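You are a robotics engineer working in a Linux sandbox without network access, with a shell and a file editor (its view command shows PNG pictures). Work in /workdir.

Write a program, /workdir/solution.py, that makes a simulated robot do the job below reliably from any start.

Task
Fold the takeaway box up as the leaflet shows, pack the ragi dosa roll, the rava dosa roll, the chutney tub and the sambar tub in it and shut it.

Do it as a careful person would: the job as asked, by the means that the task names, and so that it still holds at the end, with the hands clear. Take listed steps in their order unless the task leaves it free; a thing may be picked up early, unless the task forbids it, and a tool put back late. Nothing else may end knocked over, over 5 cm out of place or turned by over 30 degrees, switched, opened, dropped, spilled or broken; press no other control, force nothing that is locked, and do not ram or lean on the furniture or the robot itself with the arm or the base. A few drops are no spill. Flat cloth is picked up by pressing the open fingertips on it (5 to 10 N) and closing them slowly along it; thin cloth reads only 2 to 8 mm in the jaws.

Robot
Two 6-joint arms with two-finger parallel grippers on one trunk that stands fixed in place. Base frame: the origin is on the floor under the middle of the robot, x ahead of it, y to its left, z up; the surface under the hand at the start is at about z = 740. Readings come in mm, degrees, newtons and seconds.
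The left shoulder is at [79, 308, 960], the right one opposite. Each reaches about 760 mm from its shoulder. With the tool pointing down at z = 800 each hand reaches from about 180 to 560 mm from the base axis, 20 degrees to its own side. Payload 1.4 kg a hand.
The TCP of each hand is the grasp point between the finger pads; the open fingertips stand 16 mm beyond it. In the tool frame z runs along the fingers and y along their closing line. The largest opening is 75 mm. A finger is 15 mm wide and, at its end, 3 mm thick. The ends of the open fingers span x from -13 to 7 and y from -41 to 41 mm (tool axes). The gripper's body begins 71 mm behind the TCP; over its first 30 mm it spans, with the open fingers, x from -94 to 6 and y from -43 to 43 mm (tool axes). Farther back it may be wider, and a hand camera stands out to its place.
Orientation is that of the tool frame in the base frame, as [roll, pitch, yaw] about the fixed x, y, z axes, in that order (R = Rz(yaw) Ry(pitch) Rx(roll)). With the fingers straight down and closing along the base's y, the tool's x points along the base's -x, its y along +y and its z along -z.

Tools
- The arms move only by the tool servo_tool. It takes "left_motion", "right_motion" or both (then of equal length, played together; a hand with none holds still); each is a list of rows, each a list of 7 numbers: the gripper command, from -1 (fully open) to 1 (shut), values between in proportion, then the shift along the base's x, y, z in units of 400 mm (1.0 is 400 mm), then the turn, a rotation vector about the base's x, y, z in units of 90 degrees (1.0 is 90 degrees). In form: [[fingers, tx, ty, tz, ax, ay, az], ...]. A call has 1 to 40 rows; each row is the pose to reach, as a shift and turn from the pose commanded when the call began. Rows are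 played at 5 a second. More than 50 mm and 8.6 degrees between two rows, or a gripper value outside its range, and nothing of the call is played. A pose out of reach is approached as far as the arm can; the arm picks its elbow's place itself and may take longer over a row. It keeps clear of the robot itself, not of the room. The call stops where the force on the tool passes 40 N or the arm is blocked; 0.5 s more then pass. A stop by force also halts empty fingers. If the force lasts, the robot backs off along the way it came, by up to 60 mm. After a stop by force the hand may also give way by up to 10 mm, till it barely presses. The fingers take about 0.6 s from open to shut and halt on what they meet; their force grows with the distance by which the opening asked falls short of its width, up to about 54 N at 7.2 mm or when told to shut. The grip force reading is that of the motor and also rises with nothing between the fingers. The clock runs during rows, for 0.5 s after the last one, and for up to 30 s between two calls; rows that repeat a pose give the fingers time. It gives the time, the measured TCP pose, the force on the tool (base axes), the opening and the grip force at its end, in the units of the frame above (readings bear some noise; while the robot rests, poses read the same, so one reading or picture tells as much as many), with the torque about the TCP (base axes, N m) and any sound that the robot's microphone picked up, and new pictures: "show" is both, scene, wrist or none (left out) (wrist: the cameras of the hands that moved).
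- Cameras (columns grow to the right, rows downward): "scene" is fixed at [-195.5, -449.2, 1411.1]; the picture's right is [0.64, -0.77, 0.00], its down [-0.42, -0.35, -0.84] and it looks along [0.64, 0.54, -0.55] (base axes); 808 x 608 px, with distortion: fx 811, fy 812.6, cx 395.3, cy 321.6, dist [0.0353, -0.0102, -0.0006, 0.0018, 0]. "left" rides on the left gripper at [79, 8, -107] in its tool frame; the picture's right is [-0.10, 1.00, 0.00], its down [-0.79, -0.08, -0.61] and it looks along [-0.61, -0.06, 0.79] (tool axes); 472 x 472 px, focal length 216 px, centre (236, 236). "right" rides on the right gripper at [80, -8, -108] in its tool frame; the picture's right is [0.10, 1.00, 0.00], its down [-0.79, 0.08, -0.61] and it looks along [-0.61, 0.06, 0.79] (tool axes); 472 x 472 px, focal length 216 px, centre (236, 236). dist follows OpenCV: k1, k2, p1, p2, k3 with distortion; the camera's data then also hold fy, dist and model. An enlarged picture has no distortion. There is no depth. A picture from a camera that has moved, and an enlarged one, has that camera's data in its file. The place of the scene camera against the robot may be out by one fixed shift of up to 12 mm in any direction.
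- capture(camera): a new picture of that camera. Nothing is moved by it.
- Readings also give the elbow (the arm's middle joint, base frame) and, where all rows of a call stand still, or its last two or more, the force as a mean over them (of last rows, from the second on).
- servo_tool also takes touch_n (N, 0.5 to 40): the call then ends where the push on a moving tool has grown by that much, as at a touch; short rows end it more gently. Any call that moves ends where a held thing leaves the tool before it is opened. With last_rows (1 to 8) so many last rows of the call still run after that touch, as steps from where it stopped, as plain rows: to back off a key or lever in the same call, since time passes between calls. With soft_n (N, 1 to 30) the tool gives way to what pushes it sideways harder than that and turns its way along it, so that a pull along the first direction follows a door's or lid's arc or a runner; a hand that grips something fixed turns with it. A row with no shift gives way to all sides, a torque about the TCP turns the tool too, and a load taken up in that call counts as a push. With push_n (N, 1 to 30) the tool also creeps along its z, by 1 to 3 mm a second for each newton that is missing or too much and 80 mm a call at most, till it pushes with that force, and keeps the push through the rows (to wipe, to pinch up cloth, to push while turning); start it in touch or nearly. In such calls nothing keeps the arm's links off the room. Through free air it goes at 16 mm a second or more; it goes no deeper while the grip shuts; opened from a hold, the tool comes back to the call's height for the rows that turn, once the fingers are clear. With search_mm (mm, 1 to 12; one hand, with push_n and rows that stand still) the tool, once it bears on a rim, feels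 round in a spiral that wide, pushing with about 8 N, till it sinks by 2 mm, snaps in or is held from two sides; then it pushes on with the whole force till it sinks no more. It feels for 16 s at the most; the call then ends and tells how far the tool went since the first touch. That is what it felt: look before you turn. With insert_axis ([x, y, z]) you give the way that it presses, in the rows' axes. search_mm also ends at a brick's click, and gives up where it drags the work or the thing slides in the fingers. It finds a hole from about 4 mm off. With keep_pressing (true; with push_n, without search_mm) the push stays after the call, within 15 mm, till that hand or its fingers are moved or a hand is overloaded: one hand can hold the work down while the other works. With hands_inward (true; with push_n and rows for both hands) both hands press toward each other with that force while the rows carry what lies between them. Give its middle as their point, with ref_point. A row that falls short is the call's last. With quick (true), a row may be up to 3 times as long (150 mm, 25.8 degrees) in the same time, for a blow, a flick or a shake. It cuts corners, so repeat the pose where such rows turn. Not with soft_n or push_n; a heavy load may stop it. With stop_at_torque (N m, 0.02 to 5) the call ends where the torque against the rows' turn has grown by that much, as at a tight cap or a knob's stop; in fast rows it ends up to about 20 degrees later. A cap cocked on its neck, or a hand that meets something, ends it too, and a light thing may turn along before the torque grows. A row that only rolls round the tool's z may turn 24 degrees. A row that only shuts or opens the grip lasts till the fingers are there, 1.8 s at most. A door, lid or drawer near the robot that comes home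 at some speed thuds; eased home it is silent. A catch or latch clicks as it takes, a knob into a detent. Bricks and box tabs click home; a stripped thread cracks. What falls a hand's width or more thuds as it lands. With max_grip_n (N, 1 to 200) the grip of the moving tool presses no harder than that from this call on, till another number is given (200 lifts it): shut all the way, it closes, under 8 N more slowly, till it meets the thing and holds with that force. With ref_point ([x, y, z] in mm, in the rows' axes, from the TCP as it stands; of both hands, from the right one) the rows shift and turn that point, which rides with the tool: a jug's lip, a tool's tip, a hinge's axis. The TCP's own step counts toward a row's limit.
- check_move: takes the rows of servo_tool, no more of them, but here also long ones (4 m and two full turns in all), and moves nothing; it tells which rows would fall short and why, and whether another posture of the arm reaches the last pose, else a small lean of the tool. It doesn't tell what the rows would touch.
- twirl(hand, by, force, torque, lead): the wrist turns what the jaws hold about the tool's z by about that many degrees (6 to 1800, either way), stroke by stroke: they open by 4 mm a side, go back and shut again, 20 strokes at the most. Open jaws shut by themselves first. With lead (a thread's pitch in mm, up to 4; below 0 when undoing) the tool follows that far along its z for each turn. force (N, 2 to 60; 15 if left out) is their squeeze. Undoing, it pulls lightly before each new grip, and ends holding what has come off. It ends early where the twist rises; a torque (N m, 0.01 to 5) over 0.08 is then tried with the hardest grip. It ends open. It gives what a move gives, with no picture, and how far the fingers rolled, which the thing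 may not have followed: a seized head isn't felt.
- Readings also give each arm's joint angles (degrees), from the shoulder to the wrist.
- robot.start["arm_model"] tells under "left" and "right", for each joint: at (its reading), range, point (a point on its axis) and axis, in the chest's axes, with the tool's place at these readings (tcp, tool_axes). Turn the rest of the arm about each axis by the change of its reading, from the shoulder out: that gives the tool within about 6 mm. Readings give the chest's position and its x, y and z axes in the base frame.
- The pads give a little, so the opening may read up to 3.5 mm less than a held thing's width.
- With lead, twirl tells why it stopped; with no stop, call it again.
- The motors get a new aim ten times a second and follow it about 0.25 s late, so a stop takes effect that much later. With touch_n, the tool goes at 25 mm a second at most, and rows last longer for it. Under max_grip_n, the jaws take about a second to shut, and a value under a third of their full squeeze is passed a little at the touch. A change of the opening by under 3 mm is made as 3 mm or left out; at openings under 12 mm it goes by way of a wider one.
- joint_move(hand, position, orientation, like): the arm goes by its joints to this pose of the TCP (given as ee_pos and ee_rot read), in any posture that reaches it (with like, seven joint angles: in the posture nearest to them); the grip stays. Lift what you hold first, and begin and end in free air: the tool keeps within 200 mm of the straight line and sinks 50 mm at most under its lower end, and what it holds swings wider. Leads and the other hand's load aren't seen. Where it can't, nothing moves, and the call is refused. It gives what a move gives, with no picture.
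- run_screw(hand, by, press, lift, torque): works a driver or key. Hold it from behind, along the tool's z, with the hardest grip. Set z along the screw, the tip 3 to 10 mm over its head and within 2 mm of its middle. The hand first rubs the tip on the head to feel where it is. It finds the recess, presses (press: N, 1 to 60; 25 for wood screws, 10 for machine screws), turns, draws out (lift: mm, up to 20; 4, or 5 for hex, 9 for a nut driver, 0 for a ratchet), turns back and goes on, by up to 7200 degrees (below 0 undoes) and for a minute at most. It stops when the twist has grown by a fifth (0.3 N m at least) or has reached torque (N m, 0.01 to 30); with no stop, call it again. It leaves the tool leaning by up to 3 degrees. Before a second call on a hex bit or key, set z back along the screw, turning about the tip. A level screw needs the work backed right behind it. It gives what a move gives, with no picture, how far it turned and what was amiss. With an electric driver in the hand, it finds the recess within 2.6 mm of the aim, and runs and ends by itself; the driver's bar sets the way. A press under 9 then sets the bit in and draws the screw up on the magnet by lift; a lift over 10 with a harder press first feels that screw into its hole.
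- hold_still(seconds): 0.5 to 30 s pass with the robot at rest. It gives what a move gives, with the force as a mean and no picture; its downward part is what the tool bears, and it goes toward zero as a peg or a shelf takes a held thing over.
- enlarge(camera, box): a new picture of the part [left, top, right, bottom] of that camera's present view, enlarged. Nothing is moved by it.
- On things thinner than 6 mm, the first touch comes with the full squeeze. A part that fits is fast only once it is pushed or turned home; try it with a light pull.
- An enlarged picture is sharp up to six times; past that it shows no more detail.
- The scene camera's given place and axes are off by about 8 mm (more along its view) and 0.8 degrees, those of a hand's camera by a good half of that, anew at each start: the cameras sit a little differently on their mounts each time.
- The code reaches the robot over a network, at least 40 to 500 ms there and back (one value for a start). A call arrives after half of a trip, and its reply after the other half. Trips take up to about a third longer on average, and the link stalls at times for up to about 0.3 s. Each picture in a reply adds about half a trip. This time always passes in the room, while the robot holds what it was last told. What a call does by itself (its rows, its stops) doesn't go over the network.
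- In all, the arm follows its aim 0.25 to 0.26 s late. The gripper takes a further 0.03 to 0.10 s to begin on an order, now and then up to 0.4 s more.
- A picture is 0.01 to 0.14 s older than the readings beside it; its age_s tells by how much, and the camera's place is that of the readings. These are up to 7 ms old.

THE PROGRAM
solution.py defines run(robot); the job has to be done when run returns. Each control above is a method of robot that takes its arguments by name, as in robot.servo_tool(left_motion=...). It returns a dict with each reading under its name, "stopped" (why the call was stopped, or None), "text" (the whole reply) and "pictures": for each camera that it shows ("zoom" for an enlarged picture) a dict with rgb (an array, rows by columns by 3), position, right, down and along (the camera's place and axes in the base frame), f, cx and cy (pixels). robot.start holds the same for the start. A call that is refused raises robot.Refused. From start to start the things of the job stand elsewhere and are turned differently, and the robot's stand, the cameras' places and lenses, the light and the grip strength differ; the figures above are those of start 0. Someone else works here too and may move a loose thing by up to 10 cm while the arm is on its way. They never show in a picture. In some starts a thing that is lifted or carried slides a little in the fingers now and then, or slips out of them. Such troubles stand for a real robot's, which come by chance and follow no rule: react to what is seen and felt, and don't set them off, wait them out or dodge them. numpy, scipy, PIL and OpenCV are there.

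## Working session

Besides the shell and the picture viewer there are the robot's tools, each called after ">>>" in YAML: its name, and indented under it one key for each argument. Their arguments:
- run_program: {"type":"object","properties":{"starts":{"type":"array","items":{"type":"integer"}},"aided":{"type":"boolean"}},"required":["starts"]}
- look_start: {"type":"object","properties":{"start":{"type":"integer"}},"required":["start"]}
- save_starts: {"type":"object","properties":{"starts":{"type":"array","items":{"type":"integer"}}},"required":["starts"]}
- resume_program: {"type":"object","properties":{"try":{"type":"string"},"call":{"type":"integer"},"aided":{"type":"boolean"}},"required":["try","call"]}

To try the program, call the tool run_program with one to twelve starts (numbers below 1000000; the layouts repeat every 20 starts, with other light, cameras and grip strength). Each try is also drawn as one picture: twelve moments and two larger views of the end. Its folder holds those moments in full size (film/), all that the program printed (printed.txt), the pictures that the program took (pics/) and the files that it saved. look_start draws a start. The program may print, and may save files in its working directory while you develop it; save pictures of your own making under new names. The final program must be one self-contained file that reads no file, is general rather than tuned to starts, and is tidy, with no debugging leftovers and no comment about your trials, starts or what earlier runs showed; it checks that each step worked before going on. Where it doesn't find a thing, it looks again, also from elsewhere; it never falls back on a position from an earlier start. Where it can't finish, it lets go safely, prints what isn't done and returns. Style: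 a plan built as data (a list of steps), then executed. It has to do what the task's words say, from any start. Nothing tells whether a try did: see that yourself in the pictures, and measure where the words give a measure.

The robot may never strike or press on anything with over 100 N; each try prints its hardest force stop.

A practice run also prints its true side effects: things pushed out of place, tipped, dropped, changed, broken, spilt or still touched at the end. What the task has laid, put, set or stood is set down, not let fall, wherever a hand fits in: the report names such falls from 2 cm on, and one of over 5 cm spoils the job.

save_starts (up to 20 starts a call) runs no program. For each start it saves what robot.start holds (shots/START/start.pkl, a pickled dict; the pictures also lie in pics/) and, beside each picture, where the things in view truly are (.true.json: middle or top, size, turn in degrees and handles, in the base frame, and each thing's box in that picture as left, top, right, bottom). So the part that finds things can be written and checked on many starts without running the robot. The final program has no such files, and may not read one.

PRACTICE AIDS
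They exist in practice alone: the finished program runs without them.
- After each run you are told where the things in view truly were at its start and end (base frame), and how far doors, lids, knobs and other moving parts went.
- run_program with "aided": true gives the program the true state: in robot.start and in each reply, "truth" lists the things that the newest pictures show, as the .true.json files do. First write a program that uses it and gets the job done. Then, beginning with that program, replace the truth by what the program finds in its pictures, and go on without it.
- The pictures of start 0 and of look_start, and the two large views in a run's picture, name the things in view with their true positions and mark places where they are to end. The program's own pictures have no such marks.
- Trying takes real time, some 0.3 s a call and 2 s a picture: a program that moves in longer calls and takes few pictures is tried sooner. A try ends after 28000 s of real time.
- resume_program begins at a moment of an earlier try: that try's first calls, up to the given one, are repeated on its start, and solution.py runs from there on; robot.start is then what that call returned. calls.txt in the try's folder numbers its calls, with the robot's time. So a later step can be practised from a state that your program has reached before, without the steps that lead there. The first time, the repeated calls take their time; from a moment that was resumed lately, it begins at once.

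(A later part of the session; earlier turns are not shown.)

```bash
cd /workdir; for s in 5 6 15; do echo == $s; grep -v "spot\|lane" runs/072_start$s/detail.txt | awk '/ st -/{f=1} f' | cut -c1-230 | head -32; done
```

```text
== 5
[646 t=1472] 1472s st -4
[646 t=1472] arrange lid [384.6  -1.3 258. ] 24 None
[649 t=1479] confirm [388.   1. 258.] [-3.3 -4.1 -1. ] [0.85] [ 0.  -0.   0.1 -0.3 -0.2 -1.6] fw=88 wt=81 iw=99 bw=10 l=38 lf=68 rs=91 rlw=79 rfe=90 rbe=90 ls=91 llw=77 lfe=91 lbe=87
[651 t=1484] in bw=8 lbe=86 llw=103 ls=90 l=36 lf=67 rbe=90 rlw=102 rs=89 [391.0, 4.0, 741.0] [-0.8 -2.5 -0.1] [0.1 1.8 0.2]
[652 t=1488] down bw=8 lbe=86 lfe=90 llw=75 ls=90 l=36 rbe=90 rlw=76 rs=89 wt=88 [391.0, 5.0, 741.0] [-0.5  0.5  0.9] [-0.1  1.4 -0.8]
[653 t=1490] down fw=90 iw=91 lbe=86 lfe=90 llw=75 ls=90 rbe=90 rlw=76 rs=89 wt=88 [391.0, 5.0, 741.0] [ 0.4 -0.9 -0.8] [ 0.3  3.5 -1.8]
[654 t=1492] down bw=8 fw=90 iw=91 lbe=86 lfe=90 ls=90 rbe=90 rlw=76 rs=89 wt=88 [391.0, 5.0, 741.0] [-0.6  1.2  1.4] [ 1.   5.9 -2.9]
[655 t=1494] down bw=8 fw=90 iw=91 lbe=86 lfe=90 ls=90 rbe=90 rlw=76 rs=89 wt=88 [391.0, 5.0, 741.0] [ 0.5 -1.3 -1.1] [ 0.7  5.8 -3.1]
[656 t=1495] down bw=8 fw=90 iw=91 lbe=86 lfe=90 ls=90 rbe=90 rlw=76 rs=89 wt=88 [391.0, 5.0, 741.0] [ 0.3 -0.6 -0.8] [ 0.8  6.7 -3.5]
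[657 t=1497] down bw=8 fw=90 iw=91 lbe=86 lfe=90 ls=90 rbe=90 rlw=76 rs=89 wt=88 [391.0, 5.0, 741.0] [ 2.5 -4.4 -5.1] [ 0.6  6.1 -3.3]
[667 t=1522] survey [385.  -1. 258.] [-6.2 -6.  -0.6] [0.83, 0.92] fw=88 wt=81(88) iw=99(91) bw=10 l=35 lf=69 rs=91 rlw=81(76) rfe=90 rbe=90 ls=91 llw=78 lfe=91 lbe=87
[667 t=1522] 1522s l 18 (36)
[667 t=1522] arrange lid [384.8  -1.  258.4] 25 None
[670 t=1530] confirm [386.   4. 259.] [-4.7 -1.5 -0. ] [0.67] [-0.2 -0.3  0.1 -0.1 -0.4 -0.6] fw=88 wt=81 iw=99 bw=9 l=35 lf=69 rs=91 rlw=81(76) rfe=90 rbe=90 ls=91 llw=78 lfe=91 lbe=87
[672 t=1535] in bw=9 lbe=86 llw=101 ls=90 l=36 lf=67 rbe=90 rlw=104 rs=89 [392.0, 6.0, 741.0] [-1.  -3.2  0.1] [ 0.6  3.3 -0.2]
[673 t=1539] down bw=8 lbe=86 lfe=90 llw=75 ls=90 l=36 rbe=90 rlw=76 rs=89 wt=88 [392.0, 5.0, 741.0] [-0.6  0.7  0.6] [-0.4 -0.8  0.9]
[674 t=1541] down fw=90 iw=91 lbe=86 lfe=90 llw=75 ls=90 rbe=90 rlw=76 rs=89 wt=88 [392.0, 5.0, 741.0] [-1.   1.2  1.7] [-0.2  0.2 -0.1]
[675 t=1543] down bw=8 fw=90 iw=91 lbe=86 lfe=90 ls=90 rbe=90 rlw=76 rs=89 wt=88 [392.0, 5.0, 741.0] [ 0.  -0.1  0.1] [ 0.3  1.8 -1.9]
[676 t=1545] down bw=8 fw=90 iw=91 lbe=86 lfe=90 ls=90 rbe=90 rlw=76 rs=89 wt=88 [392.0, 5.0, 741.0] [ 0.6 -0.8 -0.9] [ 0.3  2.  -1.7]
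[677 t=1546] down bw=8 fw=90 iw=91 lbe=86 lfe=90 ls=90 rbe=90 rlw=76 rs=89 wt=88 [392.0, 5.0, 741.0] [ 0.9 -1.4 -1.8] [ 0.1  2.7 -3.2]
[678 t=1548] down bw=8 fw=90 iw=91 lbe=86 lfe=90 ls=90 rbe=90 rlw=76 rs=89 wt=88 [392.0, 5.0, 741.0] [ 2.8 -4.7 -5.8] [ 0.2  2.5 -2.7]
[688 t=1573] survey [385.  -0. 259.] [-6.8 -5.3 -0.3] [0.85, 0.92] fw=88 wt=81(88) iw=99(91) bw=9 l=35 lf=69 rs=91 rlw=80(76) rfe=90 rbe=90 ls=91 llw=78 lfe=91 lbe=87
[688 t=1573] 1573s l 17 (36)
[688 t=1573] arrange lid [385.2  -0.3 258.7] 25 None
[691 t=1581] confirm [386.   4. 259.] [-5.7 -0.7  0.3] [0.73] [-0.2 -0.2  0.1 -0.1 -0.4 -0.6] fw=88 wt=81 iw=99 bw=9 l=35 lf=69 rs=91 rlw=80(76) rfe=90 rbe=90 ls=91 llw=78 lfe=91 lbe=87
[693 t=1586] in bw=9 lbe=86 llw=102 ls=90 l=35 lf=67 rbe=90 rlw=103 rs=89 [393.0, 7.0, 741.0] [-0.7 -3.4 -0.2] [ 0.8  3.4 -0.8]
[694 t=1590] down bw=9 lbe=86 lfe=90 llw=75 ls=90 l=36 rbe=90 rlw=76 rs=89 wt=88 [393.0, 6.0, 741.0] [-0.8  0.4  0.8] [-0.4 -0.6  0.6]
[695 t=1592] down fw=90 iw=91 lbe=86 lfe=90 llw=75 ls=90 rbe=90 rlw=76 rs=89 wt=88 [393.0, 6.0, 741.0] [-0.6  0.9  0.6] [-0.4 -1.3  1.1]
[696 t=1594] down bw=9 fw=90 iw=91 lbe=86 lfe=90 ls=90 rbe=90 rlw=76 rs=89 wt=88 [393.0, 6.0, 741.0] [ 0.5 -1.  -1.1] [-0.2 -1.1  1.3]
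[697 t=1596] down bw=9 fw=90 iw=91 lbe=86 lfe=90 ls=90 rbe=90 rlw=76 rs=89 wt=88 [393.0, 6.0, 741.0] [ 2.1 -3.6 -4.2] [-0.3 -1.8  1.6]
[698 t=1597] down bw=9 fw=90 iw=91 lbe=86 lfe=90 ls=90 rbe=90 rlw=76 rs=89 wt=88 [393.0, 6.0, 741.0] [ 0.8 -1.7 -2.1] [-0.2 -1.3  1.4]
[699 t=1599] down bw=9 fw=90 iw=91 lbe=86 lfe=90 ls=90 rbe=90 rlw=76 rs=89 wt=88 [393.0, 6.0, 741.0] [ 2.8 -4.8 -5.8] [-0.3  0.3 -0.5]
== 6
[658 t=1307] 1307s st -2
[658 t=1307] arrange lid [360.   16.8 258. ] 23 None
[661 t=1314] confirm [361.  24. 258.] [2.9 2.9 0.3] [0.83] [ 0.3 -0.   0.1 -0.1 -0.6  0.4] fw=88 wt=88 iw=68 bw=42 l=31 lf=70(67) rs=91 rlw=71 rfe=91 rbe=90 ls=90 llw=81 lfe=92 lbe=87
[663 t=1318] in bw=51 lbe=87 llw=83 ls=90 l=33 lf=67 rbe=89 rlw=68 rs=89 [358.0, 17.0, 741.0] [-0.2 -0.5  1. ] [-0.1  1.1 -0. ]
[664 t=1320] down bw=68 lbe=88 lfe=90 llw=82 ls=90 l=42 lf=67 rbe=89 rlw=68 rs=89 [358.0, 16.0, 741.0] [-0.4 -1.1  0.7] [-0.4  1.2 -0.5]
[665 t=1322] down bw=79 lbe=89 lfe=90 llw=81 ls=90 l=48 lf=67 rbe=89 rlw=68 rs=89 [357.0, 14.0, 741.0] [-0.1 -0.5  0.9] [-0.2  2.2 -1.4]
[666 t=1324] down bw=79 lbe=89 lfe=90 llw=80 ls=89 l=48 lf=66 rbe=89 rlw=68 rs=89 [321.0, 17.0, 741.0] [-0.2  1.   1.5] [-0.7  3.1 -3.4]
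[667 t=1325] down bw=80 lbe=89 lfe=90 llw=80 ls=89 l=48 lf=66 rbe=89 rlw=68 rs=89 [293.0, 26.0, 741.0] [ 0.3 -0.5  0.1] [-1.6 -0.3 -2.8]
[668 t=1326] down bw=80 lfe=90 llw=78 ls=89 l=48 lf=66 rbe=89 rlw=68 rs=89 wt=85 [286.0, 31.0, 741.0] [0.1 0.4 1. ] [-3.4  8.2 -9.8]
[669 t=1327] down bw=81 lbe=89 lfe=90 llw=78 ls=89 l=48 rbe=89 rlw=68 rs=89 wt=85 [285.0, 32.0, 741.0] [ 0.2 -0.1  0.1] [ -5.2  10.2 -14.3]
[679 t=1349] survey [284.  16. 235.] [ 0.4 -5.8 -0.7] [0.73, 0.81] fw=89 wt=87 iw=67(94) bw=39 l=32 lf=68 rs=92 rlw=71(68) rfe=91 rbe=89 ls=88 llw=78 lfe=92 lbe=87
[685 t=1366] survey [284.  19. 235.] [ 0.2 -2.9 -0.6] [0.72, 0.82, 0.83, 0.88] fw=91 wt=89(85) iw=90(94) bw=38 l=34(31) lf=68 rs=93 rlw=71(68) rfe=97 rbe=87 ls=89 llw=79 lfe=97(90) lbe=85
[691 t=1412] survey [284.  19. 235.] [ 0.  -3.  -0.6] [0.72, 0.79, 0.82, 0.88, 0.81, 0.86] fw=90 wt=85 iw=93 bw=38 l=33 lf=68 rs=93 rlw=71(68) rfe=97 rbe=86(89) ls=89 llw=80 lfe=97(90) lbe=85
[691 t=1412] 1412s l 46 (31)
[691 t=1412] arrange lid [284.   19.  235.4] 24 [375.   0. 262.]
[693 t=1444] confirm [286.  17. 235.] [ 1.9 -5.4 -0.5] [0.69] [ 0.2  0.  -0.  -0.2  0.2 -1.7] fw=90 wt=85 iw=93 bw=38 l=33 lf=68 rs=92(89) rlw=71 rfe=97(90) rbe=86 ls=89 llw=80(77) lfe=97(90) lbe=85
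[702 t=1460] confirm [367.   6. 262.] [ 3.1  0.6 -0.4] [0.87] [ 0.1 -0.1 -0.   0.7 -0.5 -1.8] fw=90 wt=85 iw=93 bw=38 l=33 lf=68 rs=92(89) rlw=70 rfe=97 rbe=86(89) ls=89 llw=80(77) lfe=97 lbe=85
[704 t=1464] in bw=44 lbe=86 llw=92 ls=90 l=32 lf=66 rbe=89 rlw=87 rs=89 [365.0, 6.0, 741.0] [ 0.1 -5.3 -0.2] [ 0.7  5.5 -0.5]
[705 t=1467] down bw=63 lbe=88 lfe=90 llw=92 ls=90 l=42 lf=66 rbe=89 rlw=90 rs=89 [364.0, 7.0, 741.0] [-0.4 -5.   0.2] [0.8 5.1 0.3]
[706 t=1468] down bw=78 lbe=89 lfe=90 llw=92 ls=90 l=44 lf=66 rbe=89 rlw=90 rs=89 [361.0, 8.0, 741.0] [-0.7 -5.1 -0.5] [0.8 4.5 0.6]
[707 t=1470] down lbe=90 lfe=90 llw=93 ls=90 l=48 lf=66 rbe=90 rfe=90 rlw=90 rs=89 [359.0, 8.0, 741.0] [-0.8 -3.4  0.7] [ 0.7  6.3 -1.4]
[708 t=1472] down lfe=90 llw=94 ls=90 l=56 lf=66 rbe=90 rfe=90 rlw=89 rs=89 wt=85 [355.0, 9.0, 741.0] [-0.7 -5.3 -1.2] [ 0.6  6.3 -2.2]
[709 t=1473] down iw=94 lfe=90 llw=95 ls=90 l=65 lf=66 rfe=90 rlw=89 rs=89 wt=85 [352.0, 10.0, 741.0] [-0.8 -4.5 -0.5] [ 0.5  6.5 -3. ]
[710 t=1474] down iw=94 lfe=90 llw=95 ls=90 l=72 lf=66 rfe=90 rlw=89 rs=89 wt=85 [352.0, 11.0, 741.0] [-0.3 -7.8 -3.5] [ 0.3  6.6 -3.4]
[720 t=1495] survey [352.   6. 260.] [-0.2 -5.1 -0.8] [0.82, 0.92] fw=90 wt=85 iw=94 bw=86 l=65 lf=63 rs=93(89) rlw=87 rfe=97(90) rbe=86 ls=91 llw=103(88) lfe=97(90) lbe=84
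[720 t=1495] 1495s l 87 (63)
[720 t=1495] arrange lid [351.8   5.9 260.2] 15 None
[720 t=1495] shut 11 left [0.13, -0.22, -0.97] [0.04, 0.25, -0.97]
[722 t=1501] lid bw=90 iw=94 lbe=90 llw=88 ls=90 l=72 lf=66 rlw=88 rs=89 wt=85 [352.0, 11.0, 741.0] [-0.4  0.8 -2.2] [-0.6  0.3 -1.8]
[725 t=1508] in bw=90 fw=90 iw=94 lfe=90 llw=88 l=75 lf=88 rfe=90 rlw=88 wt=85 [352.0, 10.0, 741.0] [ 2.9 -2.9 -4.6] [-1.7  0.2 -0.7]
[726 t=1509] in bw=88 fw=90 iw=94 lfe=90 llw=88 l=78 lf=87 rfe=90 rlw=88 wt=85 [355.0, 10.0, 741.0] [ 4.6 -4.1 -6.4] [-2.3 -0.  -0. ]
[727 t=1511] in bw=87 fw=90 iw=94 lfe=90 llw=88 l=79 lf=85 rfe=90 rlw=88 wt=85 [355.0, 10.0, 741.0] [  6.9  -6.4 -11.5] [-3.9  2.1 -5.6]
== 15
[618 t=1158] 1158s st -1
[618 t=1158] arrange lid [367.7 -15.9 280. ] 22 None
[621 t=1165] confirm [367. -16. 279.] [2.2 7.2 0.3] [0.8] [ 0.2  0.3  0.   0.  -0.  -2.2] fw=88 wt=81 iw=100 bw=40 l=29 lf=73(68) rs=91 rlw=77 rfe=90 rbe=91 ls=92 llw=76 lfe=89 lbe=88
[623 t=1168] in bw=48 lbe=87 llw=73 ls=90 l=30 lf=68 rbe=89 rlw=83 rs=89 [365.0, -17.0, 741.0] [ 0.3 -0.8  0.5] [-0.3  1.6  0.3]
[624 t=1170] down bw=68 lbe=88 llw=73 ls=90 l=40 lf=68 rbe=89 rlw=82 rs=89 wt=82 [366.0, -12.0, 741.0] [-0.2 -0.8 -0.3] [-0.6  0.1  0.7]
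[625 t=1172] down bw=80 lbe=89 llw=73 ls=90 l=46 lf=68 rbe=89 rlw=82 rs=89 wt=82 [365.0, -9.0, 741.0] [-0.4  0.2  0.1] [-0.2  1.   0.3]
[626 t=1174] down bw=81 lbe=89 llw=72 ls=89 l=48 lf=68 rbe=89 rlw=82 rs=89 wt=82 [334.0, -13.0, 741.0] [-1.5  2.8 -0.9] [ 0.2  2.6 -1.3]
[627 t=1175] down bw=81 lbe=89 llw=71 ls=89 l=48 lf=68 rbe=89 rlw=82 rs=89 wt=82 [305.0, -18.0, 741.0] [-1.1 -2.4 -3.5] [ 0.2  1.7 -0.5]
[628 t=1176] down bw=81 lbe=89 llw=70 ls=89 l=48 lf=68 rbe=89 rlw=82 rs=89 wt=82 [287.0, -27.0, 741.0] [-1.4 -1.5 -3.1] [ 0.5  4.9 -4.1]
[629 t=1177] down bw=82 lbe=89 llw=69 ls=89 l=48 lf=68 rbe=89 rlw=82 rs=89 wt=82 [287.0, -28.0, 741.0] [-4.4 -2.6 -7.9] [ 0.4  2.4 -1.7]
[639 t=1198] survey [288. -14. 303.] [1.5 6.8 1.1] [0.8, 0.82] fw=86(90) wt=81 iw=100 bw=40 l=28 lf=75(68) rs=89 rlw=77 rfe=90 rbe=91 ls=94(89) llw=73(66) lfe=89 lbe=88
[639 t=1198] 1198s l 48 (28)
[639 t=1198] arrange lid [288.5 -14.2 303.1] 24 [375.   0. 262.]
[641 t=1205] confirm [289. -15. 304.] [1.6 6.2 1.5] [0.72] [-0.  -0.2 -0.  -0.   0.  -1.5] fw=86(90) wt=81 iw=100 bw=40 l=28 lf=75 rs=89 rlw=77 rfe=90 rbe=91 ls=94(89) llw=73 lfe=89 lbe=88
[650 t=1221] confirm [373.   1. 263.] [2.9 6.6 0.8] [0.78] [ 0.3 -0.1 -0.   0.2 -0.1 -1.2] fw=86 wt=81 iw=100 bw=40 l=28 lf=75(67) rs=89 rlw=77 rfe=90 rbe=91 ls=94(89) llw=73(66) lfe=89 lbe=88
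[652 t=1224] in bw=40 lbe=87 llw=96 ls=89 l=28 lf=67 rbe=89 rlw=104 rs=90 [371.0, -6.0, 741.0] [-0.6 -2.7  0.3] [ 0.6  3.  -0.6]
[653 t=1227] down bw=35 lbe=87 lfe=90 llw=73 ls=89 l=25 lf=67 rbe=89 rlw=78 rs=90 [371.0, -5.0, 741.0] [ 0.2 -1.2 -0.1] [ 0.1  0.3 -0.4]
[654 t=1229] down iw=98 lbe=87 lfe=90 llw=73 ls=89 l=25 rbe=89 rlw=78 rs=90 wt=82 [371.0, -5.0, 741.0] [ 0.3 -1.2 -0.7] [ 0.3 -0.4 -0.2]
[655 t=1230] down fw=90 iw=98 lbe=87 lfe=90 llw=73 ls=89 rbe=89 rlw=78 rs=90 wt=82 [371.0, -5.0, 741.0] [ 0.3 -1.6 -1. ] [ 0.  -1.1  0.2]
[656 t=1232] down bw=35 fw=90 iw=98 lbe=87 lfe=90 ls=89 rbe=89 rlw=78 rs=90 wt=82 [371.0, -5.0, 741.0] [-0.  -0.7 -0.4] [ 0.3 -1.  -0.2]
[657 t=1233] down bw=35 fw=90 iw=98 lbe=87 lfe=90 ls=89 rbe=89 rlw=78 rs=90 wt=82 [371.0, -5.0, 741.0] [ 0.1 -1.8 -1.8] [ 0.4 -1.  -0.3]
[658 t=1234] down bw=35 fw=90 iw=98 lbe=87 lfe=90 ls=89 rbe=89 rlw=78 rs=90 wt=82 [371.0, -5.0, 741.0] [ 0.1 -1.6 -1.5] [ 0.4  0.5 -1.8]
[668 t=1254] survey [374.  -4. 263.] [3.4 1.1 1.1] [0.79, 0.87] fw=87 wt=81 iw=99 bw=33 l=28 lf=68 rs=92 rlw=83(78) rfe=90 rbe=91 ls=91 llw=76 lfe=89 lbe=88
[668 t=1254] 1254s l 41 (25)
[668 t=1254] arrange lid [374.4  -3.9 263.1] 26 None
[671 t=1264] confirm [373.   1. 263.] [2.2 6.3 1. ] [0.77] [ 0.  -0.3  0.1  0.1 -0.5 -0.3] fw=87 wt=81 iw=99 bw=33 l=27 lf=68 rs=92 rlw=83(78) rfe=90 rbe=91 ls=91 llw=76 lfe=89 lbe=88
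[673 t=1267] in bw=32 lbe=87 llw=95 ls=89 l=24 lf=67 rbe=89 rlw=98 rs=90 [372.0, -5.0, 741.0] [-0.2 -3.1 -0.1] [ 0.5  2.6 -0.1]
[674 t=1270] down bw=29 lbe=87 lfe=90 llw=73 ls=89 l=22 lf=67 rbe=89 rlw=78 rs=90 [372.0, -5.0, 741.0] [-0.  -0.2  0.2] [ 0.2 -0.2  0.1]
[675 t=1272] down fw=90 iw=98 lbe=87 lfe=90 llw=73 ls=89 rbe=89 rlw=78 rs=90 wt=82 [372.0, -5.0, 741.0] [0.  0.5 0.2] [ 0.6  1.1 -1.3]
[676 t=1273] down bw=29 fw=90 iw=98 lbe=87 lfe=90 ls=89 rbe=89 rlw=78 rs=90 wt=82 [372.0, -5.0, 741.0] [ 0.5 -1.6 -1.4] [ 0.3  0.4 -0.9]
[677 t=1275] down bw=29 fw=90 iw=98 lbe=87 lfe=90 ls=89 rbe=89 rlw=78 rs=90 wt=82 [372.0, -5.0, 741.0] [ 0.1 -1.2 -1.3] [ 0.9  6.2 -5.6]
[678 t=1276] down bw=29 fw=90 iw=98 lbe=87 lfe=90 ls=89 rbe=89 rlw=78 rs=90 wt=82 [372.0, -5.0, 741.0] [ 0.3 -2.7 -2.6] [ 0.5  3.6 -3.6]
```

```bash
cd /workdir; cat s/c_arms.py; sed -n 60,188p s/a_kin.py
```

```text
# ------------------------------------------------------------------ motion

ROW_MM, ROW_DEGREES, ROWS_A_CALL = 44.0, 7.5, 22
PARKED = {hand: (np.array([290.0, 400 * s, 900]), aim(-UP, heading(180))) for hand, s in zip(HANDS, (1, -1))}


class Trouble(Exception):
    """A step did not go as planned."""


def angle_between(R0, R1):
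    return np.degrees(np.arccos(np.clip((np.sum(R0 * R1, axis=(-1, -2)) - 1) / 2, -1, 1)))


class Arms:
    """Moves the hands and tells where they are and what they feel."""

    def __init__(self, robot):
        self.robot, self.reading = robot, robot.start
        self.command = {hand: self.joints(hand) for hand in HANDS}
        self.bias = {hand: np.zeros(3) for hand in HANDS}  # what a hand's camera last saw of its place's error
        self.jaws = {hand: self.width(hand) for hand in HANDS}
        self.clicks = 0

    def joints(self, hand):
        R = Rotation.from_euler("xyz", self.reading[hand + "_ee_rot"], degrees=True).as_matrix()
        return inverse(hand, self.reading[hand + "_ee_pos"] + R @ TIP, R, true=False)[0]

    def sent(self, hand):
        tip, R = forward(hand, self.command[hand])[:2]
        return tip + self.bias[hand], R

    def width(self, hand):
        return float(np.clip(self.reading[hand + "_width"], 0, OPEN))

    def pose(self, hand):
        q = self.joints(hand)
        tip, R = forward(hand, q - FLEX * (self.command[hand] - q))[:2]
        return tip + self.bias[hand], R

    def force(self, hand, at):
        """The force with which a hand pushes at a point, from how far its joints lag."""
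        q, weight = self.joints(hand), np.array([1, 1, 1, 5, 5, 5])
        torque = (self.command[hand] - q) * STIFFNESS
        return np.linalg.lstsq(levers(hand, q, at) * weight[:, None], torque * weight, rcond=None)[0]

    def balls(self, hand):
        return body(hand, *self.sent(hand), self.jaws[hand])[0]

    def move(self, paths, step=ROW_MM, rest=0, carrying=False, **options):
        """Play each hand's list of (tip, axes, opening) together; what is left out stays as it is."""
        rows = {hand: [] for hand in paths}
        last = {hand: (*self.sent(hand), self.jaws[hand]) for hand in paths}
        for i in range(max(map(len, paths.values()))):
            goals = {hand: tuple(old if new is None else new for old, new in
                                 itertools.zip_longest(last[hand], path[min(i, len(path) - 1)]))
                     for hand, path in paths.items()}
            count = int(max(max(norm(goals[hand][0] - last[hand][0]) / step,
                                angle_between(goals[hand][1], last[hand][1]) / ROW_DEGREES) for hand in paths)) + 1
            for hand, (tip, R, width) in goals.items():
                tip0, R0, _ = last[hand]
                swing = Rotation.from_matrix(R @ R0.T).as_rotvec()
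                rows[hand] += [(tip0 + (tip - tip0) * k, Rotation.from_rotvec(swing * k).as_matrix() @ R0, width)
                               for k in np.arange(1, count + 1) / count]
            last = goals
        rows = {hand: way + way[-1:] * rest for hand, way in rows.items()}
        for first in range(0, len(next(iter(rows.values()))), ROWS_A_CALL):
            self.play({hand: way[first:first + ROWS_A_CALL] for hand, way in rows.items()}, step, carrying, options)

    def play(self, rows, step, carrying, options):
        motions, ends = {}, {}
        for hand, way in rows.items():
            tips, R, widths = map(np.array, zip(*way))
            q = np.vstack([self.command[hand], inverse(hand, tips - self.bias[hand], R)[0]])
            tips, R = forward(hand, q, true=False)[:2]
            shifts, turns = tips - tips[0] - (R - R[0]) @ TIP, Rotation.from_matrix(R @ R[0].T).as_rotvec()
            motions[hand + "_motion"] = np.c_[1 - 2 * widths / OPEN, shifts[1:] / 400, turns[1:] / (np.pi / 2)].tolist()
            ends[hand] = q[-1]
        try:
            self.reading = self.robot.servo_tool(**motions, **options)
        except self.robot.Refused as refusal:
            raise Trouble(f"a move was refused: {refusal}")
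        self.clicks += str(self.reading.get("heard")).count("click")
        stopped = self.reading["stopped"]
        short = [hand for hand in rows if hand + " hand out of reach" in self.reading["text"]]
        for hand, way in rows.items():
            self.command[hand] = self.joints(hand) if stopped or hand in short else ends[hand]
            self.jaws[hand] = way[-1][2]
        if stopped and "left the tool" in stopped and not carrying:
            row = int(re.search(r"row (\d+)", stopped).group(1))
            self.move({hand: way[min(row, len(way)) - 1:] for hand, way in rows.items()}, step, 0, carrying, **options)
        elif stopped or short:
            raise Trouble(stopped or f"the {short[0]} hand fell short")

    def go(self, hand, *path, **options):
        self.move({hand: path}, **options)

    def travel(self, hand, tip, R, width, tree, level, load=None):
        """Go through free air, round whatever is in the way; load: points on a held thing, in the tool's axes."""
        carrying = load is not None
        if not carrying:
            self.command[hand] = self.joints(hand)
        self.bias[hand] = np.zeros(3)
        wide = max(width, self.width(hand))
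        other = self.balls(OTHER[hand])

        def room(q):
            tips, axes = forward(hand, q)[:2]
            balls, margin = body(hand, tips, axes, wide)
            free = np.minimum(clearance(balls, tree), (balls[..., 2] - RADII).min(axis=-1) - level)
            if carrying:
                held = tips[:, None] + load @ np.swapaxes(axes, 1, 2)
                free = np.minimum(free, np.minimum(tree.query(held)[0] - 4, held[..., 2] - level).min(axis=-1))
            return np.stack([margin * 4, arm_gap(balls, other) * 2, free], axis=-1)

        def line(stops, count):
            return np.concatenate([np.linspace(a, b, count) for a, b in zip(stops, stops[1:])])

        start, goal = self.command[hand], inverse(hand, tip, R)[0]
        needed = np.minimum(room(np.array([start, goal])).min(axis=0) - 2, 15)
        random = np.random.default_rng(0)
        routes = [[start, goal]]
        for spread_ in (0.1, 0.2, 0.35, 0.6):
            for shares in [(0.5,), (0.25,), (0.75,), (0.2, 0.8)] * 15:
                detour = random.normal(0, spread_, 6) + spread_ * np.array([0, -0.7, -0.4, 0, 0, 0])
                routes.append([start, *(start + (goal - start) * k + detour for k in shares), goal])
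        route = next((r for r in routes if (room(line(r, 25)) >= needed).all()), None)
        if route is None:
            raise Trouble(f"the {hand} hand has no free way")
        tips, axes = forward(hand, line(route, 150))[:2]
        rows = np.cumsum(np.maximum(norm(np.diff(tips, axis=0)) / ROW_MM,
                                    angle_between(axes[1:], axes[:-1]) / ROW_DEGREES)) * 1.15
        picks = np.searchsorted(rows, np.arange(1, rows[-1]))
        self.go(hand, *((tips[i], axes[i], width) for i in picks), (tip, R, width), carrying=carrying)



def aim(z, x):
    """Tool axes with the fingers along z and the camera toward x."""
    z, x = np.broadcast_arrays(unit(z), x)
    x = unit(x - times(dot(x, z), z))
    return np.stack([x, np.cross(z, x), z], axis=-1)


# -------------------------------------------------------------------- arms

HANDS = ("left", "right")
OTHER = {"left": "right", "right": "left"}
SHOULDER = {"left": np.array([60.0, 300, 960]), "right": np.array([60.0, -300, 960])}
OFFSET, UPPER_ARM, FOREARM, WRIST, CRANK = 20.0, 264.0, 252.2, 73.9, np.radians(13.8)
HAND = np.array([44.0, 0, 182.4])
TIP = np.array([0, 0, 16.0])
OPEN = 75.0
LIMITS = np.radians([[-110, 110], [-88, 118], [-90, 170], [-88, 88], [-88, 88], [-118, 118]])
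STIFFNESS = np.array([280.0, 300, 280, 17, 15, 10])
FLEX = np.array([0.25, 0.25, 0.25, 0.1, 0.1, 0.1])  # share of a joint's lag by which its link bends unseen
ZEROS = {hand: np.zeros(6) for hand in HANDS}  # how far each joint stands beyond its reading, as the cameras tell
CHEST = np.array([30.0, 0, 864]), np.array([140.0, 420, 28])

# Balls that cover a hand: x, y, distance behind the tips, radius, and the
# radius that the robot's own collision check keeps free.
FINGER_BALLS = np.array([(0, 2, 6, 6, 8), (-3, 3, 18, 9, 10), (-9, 3, 33, 12, 15), (-22, 6, 60, 17, 24),
                         (3, 2, 36, 9, 9), (6, 3, 56, 12, 12), (-8, 8, 72, 15, 15), (-55, 12, 80, 19, 20)], float)
BODY_BALLS = np.array([(-20, 20, 104, 25, 28), (-20, -20, 104, 25, 28), (-68, 20, 104, 26, 28),
                       (-68, -20, 104, 26, 28), (-44, 0, 145, 34, 34), (-44, 0, 185, 40, 42),
                       (80, 0, 123, 25, 26), (45, 0, 143, 12, 12), (15, 0, 160, 12, 12)], float)
JAW_SIDE = np.r_[np.tile([1, -1], len(FINGER_BALLS)), np.zeros(len(BODY_BALLS))]
HAND_BALLS = np.vstack([ball * [1, side, 1, 1, 1] for ball in FINGER_BALLS for side in (1, -1)] + [BODY_BALLS])
ARM_RADII = [40, 54, 40, 40, 40, 50]
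BEHIND = np.r_[HAND_BALLS[:, 2], [200] * len(ARM_RADII)]
RADII, GUARD_RADII = np.r_[HAND_BALLS[:, 3], ARM_RADII], np.r_[HAND_BALLS[:, 4], ARM_RADII]


def inverse(hand, tip, R, true=True):
    """Joint readings for these poses (true ones, or as the robot reckons them), and how much reach is left."""
    d = tip - R @ HAND - SHOULDER[hand]
    azimuth = np.arctan2(d[..., 1], d[..., 0])
    out = heading(np.degrees(azimuth))
    side = np.cross(UP, out)
    z, x = R[..., 2], R[..., 0]
    link = unit(z - times(dot(z, side), side))
    d = d - WRIST * link - OFFSET * out
    span = norm(d)
    rise = np.arctan2(d[..., 2], dot(d, out)) + np.arccos(
        np.clip((UPPER_ARM ** 2 + span ** 2 - FOREARM ** 2) / (2 * UPPER_ARM * span), -1, 1))
    fore = np.arctan2(d[..., 2] - UPPER_ARM * np.sin(rise), dot(d, out) - UPPER_ARM * np.cos(rise))
    pitch = (fore - np.arctan2(link[..., 2], dot(link, out)) - CRANK + np.pi) % (2 * np.pi) - np.pi
    x0 = np.cross(side, link)
    q = [azimuth, np.pi / 2 - rise, rise - fore + CRANK, pitch, np.arcsin(np.clip(dot(z, side), -1, 1)),
         np.arctan2(dot(np.cross(x0, x), z), dot(x0, x))]
    return np.stack(q, axis=-1) - true * ZEROS[hand], UPPER_ARM + FOREARM - span


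def forward(hand, q, true=True):
    """Tip, tool axes, and a point on each joint's axis with that axis."""
    q = np.moveaxis(np.degrees(q + true * ZEROS[hand]), -1, 0)
    out = heading(q[0])
    side = np.cross(UP, out)
    fore = 90 - q[1] - q[2] + np.degrees(CRANK)
    link = mix(out, UP, 90 - q[1] - q[2] - q[3])
    shoulder = SHOULDER[hand] + OFFSET * out
    elbow = shoulder + UPPER_ARM * mix(out, UP, 90 - q[1])
    pitch = elbow + FOREARM * mix(out, UP, fore)
    wrist = pitch + WRIST * link
    z, x0 = mix(link, side, q[4]), np.cross(side, link)
    R = aim(z, mix(x0, np.cross(z, x0), q[5]))
    points = np.stack(np.broadcast_arrays(SHOULDER[hand], shoulder, elbow, pitch, wrist, wrist), axis=-2)
    axes = np.stack(np.broadcast_arrays(UP, side, side, side, -x0, z), axis=-2)
    return wrist + R @ HAND, R, points, axes


def levers(hand, q, at):
    """Joint torques (N m) for each newton along x, y and z at a point."""
    _, _, points, axes = forward(hand, q)
    return np.cross(axes, np.asarray(at)[..., None, :] - points) / 1000


def pushing(hand, tip, R, force, at=None):
    """The pose to command so that the soft arm, held at this pose, pushes with this force."""
    q, _ = inverse(hand, tip, R)
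    torque = dot(levers(hand, q, tip if at is None else at), np.asarray(force, float)[..., None, :])
    return forward(hand, q + torque / STIFFNESS * (1 + FLEX))[:2]


def overhang(R):
    """How far the lowest corner of the shut fingers lies below their tip."""
    return np.maximum(13 * R[..., 2, 0], -7 * R[..., 2, 0]) + 3 * np.abs(R[..., 2, 1])


def corner(R, way):
    """From the tip of the shut fingers to their corner that lies foremost in a direction."""
    return R @ [10 * np.tanh(8 * R[:, 0] @ way) - 3, 3 * np.tanh(8 * R[:, 1] @ way), 0]


def body(hand, tip, R, width):
    """Centres of the balls that cover the arm, and its margin to joint ends, reach and chest."""
    q, reach = inverse(hand, tip, R)
    _, _, points, axes = forward(hand, q)
    local = HAND_BALLS[:, :3] * [1, 1, -1] + times(times(np.asarray(width) / 2, JAW_SIDE), np.array([0, 1, 0]))
    on_hand = np.asarray(tip)[..., None, :] + local @ np.swapaxes(R, -1, -2)
    elbow, pitch = points[..., 2, :], points[..., 3, :]
    on_arm = [points[..., 4, :] + 66 * axes[..., 4, :]] + [pitch + (elbow - pitch) * k / 4 for k in range(5)]
    balls = np.concatenate([on_hand, np.stack(on_arm, axis=-2)], axis=-2)
    joints = 2 * np.degrees(np.minimum(q - LIMITS[:, 0], LIMITS[:, 1] - q)).min(axis=-1)
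    chest = (norm(np.maximum(np.abs(balls - CHEST[0]) - CHEST[1], 0)) - GUARD_RADII).min(axis=-1) - 15
    return balls, np.minimum(np.minimum(joints, reach), chest)


def arm_gap(balls, others):
    """Room between one arm in each of its poses and the other in the worst of its poses."""
    flat, gaps = balls.reshape(-1, 3), np.inf
    for other in others.reshape(-1, len(RADII), 3):
        squares = dot(flat, flat) + dot(other, other)[:, None] - 2 * other @ flat.T
        gaps = np.minimum(gaps, (np.sqrt(np.abs(squares)) - GUARD_RADII[:, None]).min(axis=0))
    return (gaps.reshape(balls.shape[:-1]) - GUARD_RADII).min(axis=-1) - 12


def clearance(balls, tree, skip_fingertips=False):
    """Room between an arm and a cloud of points."""
    room = np.full(balls.shape[:-2], 45.0)
    for part in (RADII < 20) & (BEHIND > 25 * skip_fingertips), (RADII >= 20) & (RADII < 30), RADII >= 30:
        distances = tree.query(balls[..., part, :], distance_upper_bound=RADII[part].max() + 45)[0]
        room = np.minimum(room, (distances - RADII[part]).min(axis=-1))
    return room
```

```bash
cd /workdir; awk '/^class Lower/,/^class Nudge/' s_bak2/f_ops.py; grep -v "spot\|lane" runs/071_start5/detail.txt | tail -22 | cut -c1-200; cat tmp/sh.py
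```

```text
class Lower:
    """Lower the lid with both hands holding the wings in, till the wings are between the sides."""
    SLIDE = 30.0  # how far the lid draws the box along
    loose = LID_CREASES

    def __init__(self, cell, box, name):
        self.cell, self.margin = cell, -100.0
        states = self.states(box)
        trees = [cell.tree(state) for state in states]
        sides = {hand: np.sign(box.U[1] * SHOULDER[hand][1]) for hand in HANDS}
        for first in HANDS:
            clamps = [Clamp(hand, sides[hand], states[skip:], trees[skip:]) for skip, hand in enumerate((first, OTHER[first]))]
            margin = min(clamp.margin for clamp in clamps)
            if margin > max(self.margin, 0):
                margin = min(margin, arm_gap(clamps[1].balls[-2], clamps[0].balls[-2]) + 10)
                if margin > self.margin:
                    self.margin, self.clamps = margin, clamps
        if self.margin > 0:
            self.margin = min(self.margin, max(Shut(cell, states[-1], name).margin, 0) + 6)

    def states(self, box):
        inside = box.folded({f"{side} lid wing": 90 for side in SIDES.values()})
        return [box, box.folded({"back wall": 68, "lid": max(box.angles["lid"] + 5, 40)})] + [
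            inside.moved(*(box.origin - slide * self.SLIDE * box.V)[:2], box.yaw).folded({"back wall": a, "lid": b})
            for a, b, slide in ((80, 44, 0.3), (88, 52, 0.7), (90, 67, 1), (88, 58, 1))]

    def run(self):
        cell, arms, (first, second) = self.cell, self.cell.arms, self.clamps
        start, raised, *sinking, end = self.states(cell.box)
        cell.travel(first.hand, *first.clear(start)[1])
        arms.go(first.hand, first.clear(start)[0], first.row(raised, 18), step=15)
        cell.box = raised
        cell.travel(second.hand, *second.clear(raised)[1])
        arms.go(second.hand, second.clear(raised)[0], step=15)
        arms.move({c.hand: [c.row(raised, 0, 0, 3)] for c in self.clamps}, step=10, rest=1)
        for state in sinking:
            arms.move({c.hand: [c.row(state, -2, 0, 4, 1.5)] for c in self.clamps}, step=10, rest=1)
            note(true_angles(), TRUTH.get("takeaway box", {}).get("centre"), state.origin[:2], quiet=True)
        arms.move({c.hand: [c.row(sinking[-1], 8), *c.clear(end)] for c in self.clamps}, step=15)
        cell.box = end


def stances(hand, way, trees):
    """The tool axes with which shut fingers can follow a way, best first, with their margins and balls."""
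    R, lean = fan((15, 28, 40, 52), range(0, 360, 20), range(0, 360, 30))
    balls, margin = body(hand, np.array(way)[None], R[:, None], 0)
    margin = margin.min(axis=1) + 4
    keep = margin >= min(4, margin.max())
    R, lean, balls, margin = R[keep], lean[keep], balls[keep], margin[keep]
    for i, tree in enumerate(trees):
        margin = np.minimum(margin, 3 * clearance(balls[:, i], tree, True) + 14)
    aside = balls[:, -1, -7:, 1].mean(axis=1) * np.sign(SHOULDER[hand][1])
    order = np.argsort(-np.minimum(margin, 22) - 0.05 * aside + 0.1 * lean)
    return R[order], margin[order], balls[order]


class Nudge:
[687 t=1787] bw=79 lbe=89 llw=79 ls=89 l=49 lf=62 rbe=90 rlw=84 rs=90 wt=88 [324.0, -8.0, 741.0] [346.8   3.6]
[688 t=1789] bw=80 lbe=89 llw=78 ls=89 l=49 lf=61 rbe=89 rlw=84 rs=90 wt=88 [284.0, -8.0, 741.0] [338.    5.2]
[697 t=1812] survey [325. -18. 287.] [48.6  7.2  0.7] [0.34, 0.52] fw=89 wt=88 iw=94 bw=85 l=13 lf=99 rs=92 rlw=77 rfe=90 rbe=90 ls=92 llw=88(76) lfe=91 lbe=88
[703 t=1830] survey [319. -15. 285.] [43.2 10.1 -1.1] [0.75, 0.82] fw=3(90) wt=90 iw=2(91) bw=102 l=-14 lf=62 rs=92 rlw=96(78) rbe=142(89) ls=89 llw=79(76) lbe=136(87)
[703 t=1830] 1830s l 16 (37)
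[703 t=1830] arrange lid [319.2 -14.9 284.9] 10 None
[709 t=1873] bw=73 lbe=88 llw=76 ls=89 l=50 lf=57 rbe=89 rlw=88 rs=89 wt=88 [280.0, -14.0, 741.0] [310.5 -17.2]
[710 t=1875] bw=75 lbe=88 llw=75 ls=89 l=51 lf=57 rbe=89 rlw=110 rs=89 wt=88 [262.0, -32.0, 741.0] [298.9 -20.3]
[711 t=1878] bw=78 lbe=89 llw=74 ls=89 l=50 lf=57 rbe=89 rlw=131 rs=89 wt=88 [237.0, -48.0, 741.0] [290.2 -22.6]
[720 t=1902] survey [271. -15. 289.] [41.6 11.5 -0.7] [0.42, 0.62] wt=91(88) bw=100 l=-10(38) lf=55 rs=92 rlw=107(79) rbe=141(89) ls=89 llw=92(74) lbe=136(87)
[726 t=1920] survey [254. -20. 288.] [25.4  7.2 -1.7] [0.58, 0.73] wt=91(88) bw=90 l=-5(38) lf=81(57) rs=92(89) rlw=99(79) rfe=-9 rbe=83(89) ls=90 llw=74 lfe=154 lbe=37(87)
[732 t=1952] survey [256. -22. 289.] [27.4  5.  -1.1] [0.64, 0.79] wt=91(88) bw=88 l=-1(38) lf=82(57) rs=91 rlw=64(78) rfe=-8 rbe=83(89) ls=90 llw=88(74) lfe=154 lbe=37(87)
[732 t=1952] 1952s l 29 (38)
[732 t=1952] arrange lid [256.4 -22.  288.9] 10 None
[738 t=1994] bw=73 lbe=88 llw=74 ls=89 l=46 lf=57 rbe=89 rlw=92 rs=89 wt=88 [228.0, -26.0, 741.0] [247.8 -24.9]
[739 t=1997] bw=83 lbe=89 llw=73 ls=89 l=47 lf=57 rbe=89 rlw=98 rs=89 wt=88 [224.0, -28.0, 741.0] [236.5 -28.8]
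[752 t=2025] survey [223. -29. 291.] [6.  0.9 0.2] [0.55, 0.78] wt=91(88) bw=58 l=27(38) lf=62(57) rs=90 rlw=80 rfe=-9 rbe=83(89) ls=90 llw=82(73) lfe=154 lbe=37(87)
[755 t=2035] survey [210. -39. 293.] [-7.2 -8.7  1.8] [0.72] wt=91(88) bw=42 l=42(38) lf=57 rs=100(89) rlw=85(79) rfe=-9 rbe=85(89) ls=85(89) llw=59(73) lfe=154 lbe=83(87)
[755 t=2035] 2035s l 42 (38)
[755 t=2035] arrange None [209.8 -38.7 292.8] 0.0 None
[761 t=2080] survey [211. -38. 291.] [-5.6 -8.  -0.3] [0.67, 0.71] wt=91(88) bw=41 l=42(37) lf=58 rs=96(89) rlw=85(78) rfe=-9 rbe=85(89) ls=87 llw=60(73) lfe=154 lbe=83(87)
[761 t=2080] 2080s l 41 (37)
"""load the shots of a run: views(run, a, b)"""
import sys,pickle,os,time
os.chdir('/workdir')
src=open('/workdir/solution.py').read(); G={}; exec(src,G); globals().update({k:v for k,v in G.items() if not k.startswith('__')})
def load(run):
    import glob
    f=glob.glob(f'runs/{run}*/shots.pkl' if '_' not in run else f'runs/{run}/shots.pkl')[0]; S=pickle.load(open(f,'rb'))
    files=sorted(glob.glob(f[:-9]+'pics/*_left.png')+glob.glob(f[:-9]+'pics/*_right.png'),key=lambda p:int(os.path.basename(p).split('_')[0]))[-len(S):]
    class Lazy(dict):
        def __missing__(d,k): return cv2.imread(d['file'])[...,::-1]
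    for s,p in zip(S,files):
        if 'rgb' not in s['args'][0]: s['args']=(Lazy(s['args'][0],file=p),*s['args'][1:])
    return S
def view(S,s):
    last=next(x for x in S if x['lens'] and len(x['lens'])==2 and x['n']>=s['n']) if any(x['lens'] and x['n']>=s['n'] for x in S) else S[-1]
    z=s['zeros'] if np.any(s['zeros']['left']) else next(x for x in S if np.any(x['zeros']['left']))['zeros']
    for h in HANDS: ZEROS[h][:]=z[h]
    return View(*s['args'],*last['lens'][s['args'][1]])
def views(S,a,b):
    return [view(S,s) for s in S if a<=s['n']<=b]
def draw(s,v,box=None,scale=1.5):
    im=np.ascontiguousarray(s['args'][0]['rgb'][...,::-1]); im=cv2.resize(im,None,fx=scale,fy=scale)
    if box is not None:
        _,_,px,_,ol=v.edges(*box.frames())
        for p,o in zip(px,ol): cv2.circle(im,(p*scale).astype(int).tolist(),1,(0,255,0) if o else (255,128,0),-1)
    cv2.putText(im,str(s['n'])+s['args'][1][0],(4,16),0,0.55,(255,255,255),2)
    return im
def sheet(ims,cols,name='tmp/m.png'):
    while len(ims)%cols: ims.append(ims[0]*0)
    cv2.imwrite(name,np.vstack([np.hstack(ims[i:i+cols]) for i in range(0,len(ims),cols)]))
def tbox(s):
    k=s['known']; b=k['takeaway box']
    return Box(*b['centre'][:2],b['yaw'],740,{n:k[n]['now'] for n in NAMES if n in k and 'now' in k[n]})
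if __name__=='__main__':
    S=load(sys.argv[1]); a,b=int(sys.argv[2]),int(sys.argv[3]); ims=[]
    sel=[s for s in S if a<=s['n']<=b]
    for i,s in enumerate(sel):
        v=view(S,s); fit=next((x['fit'] for x in S if x['n']>=s['n'] and 'fit' in x),None)
        box=fit and Box(*fit[0],740,fit[1])
        if box: refine(box,[v],(5,4,3),{},drift=0.1)
        ims.append(draw(s,v,box,float(sys.argv[4]) if len(sys.argv)>4 else 1))
    sheet(ims,min(len(ims),4 if len(ims)>4 else 2 if len(ims)==4 else 3))
```

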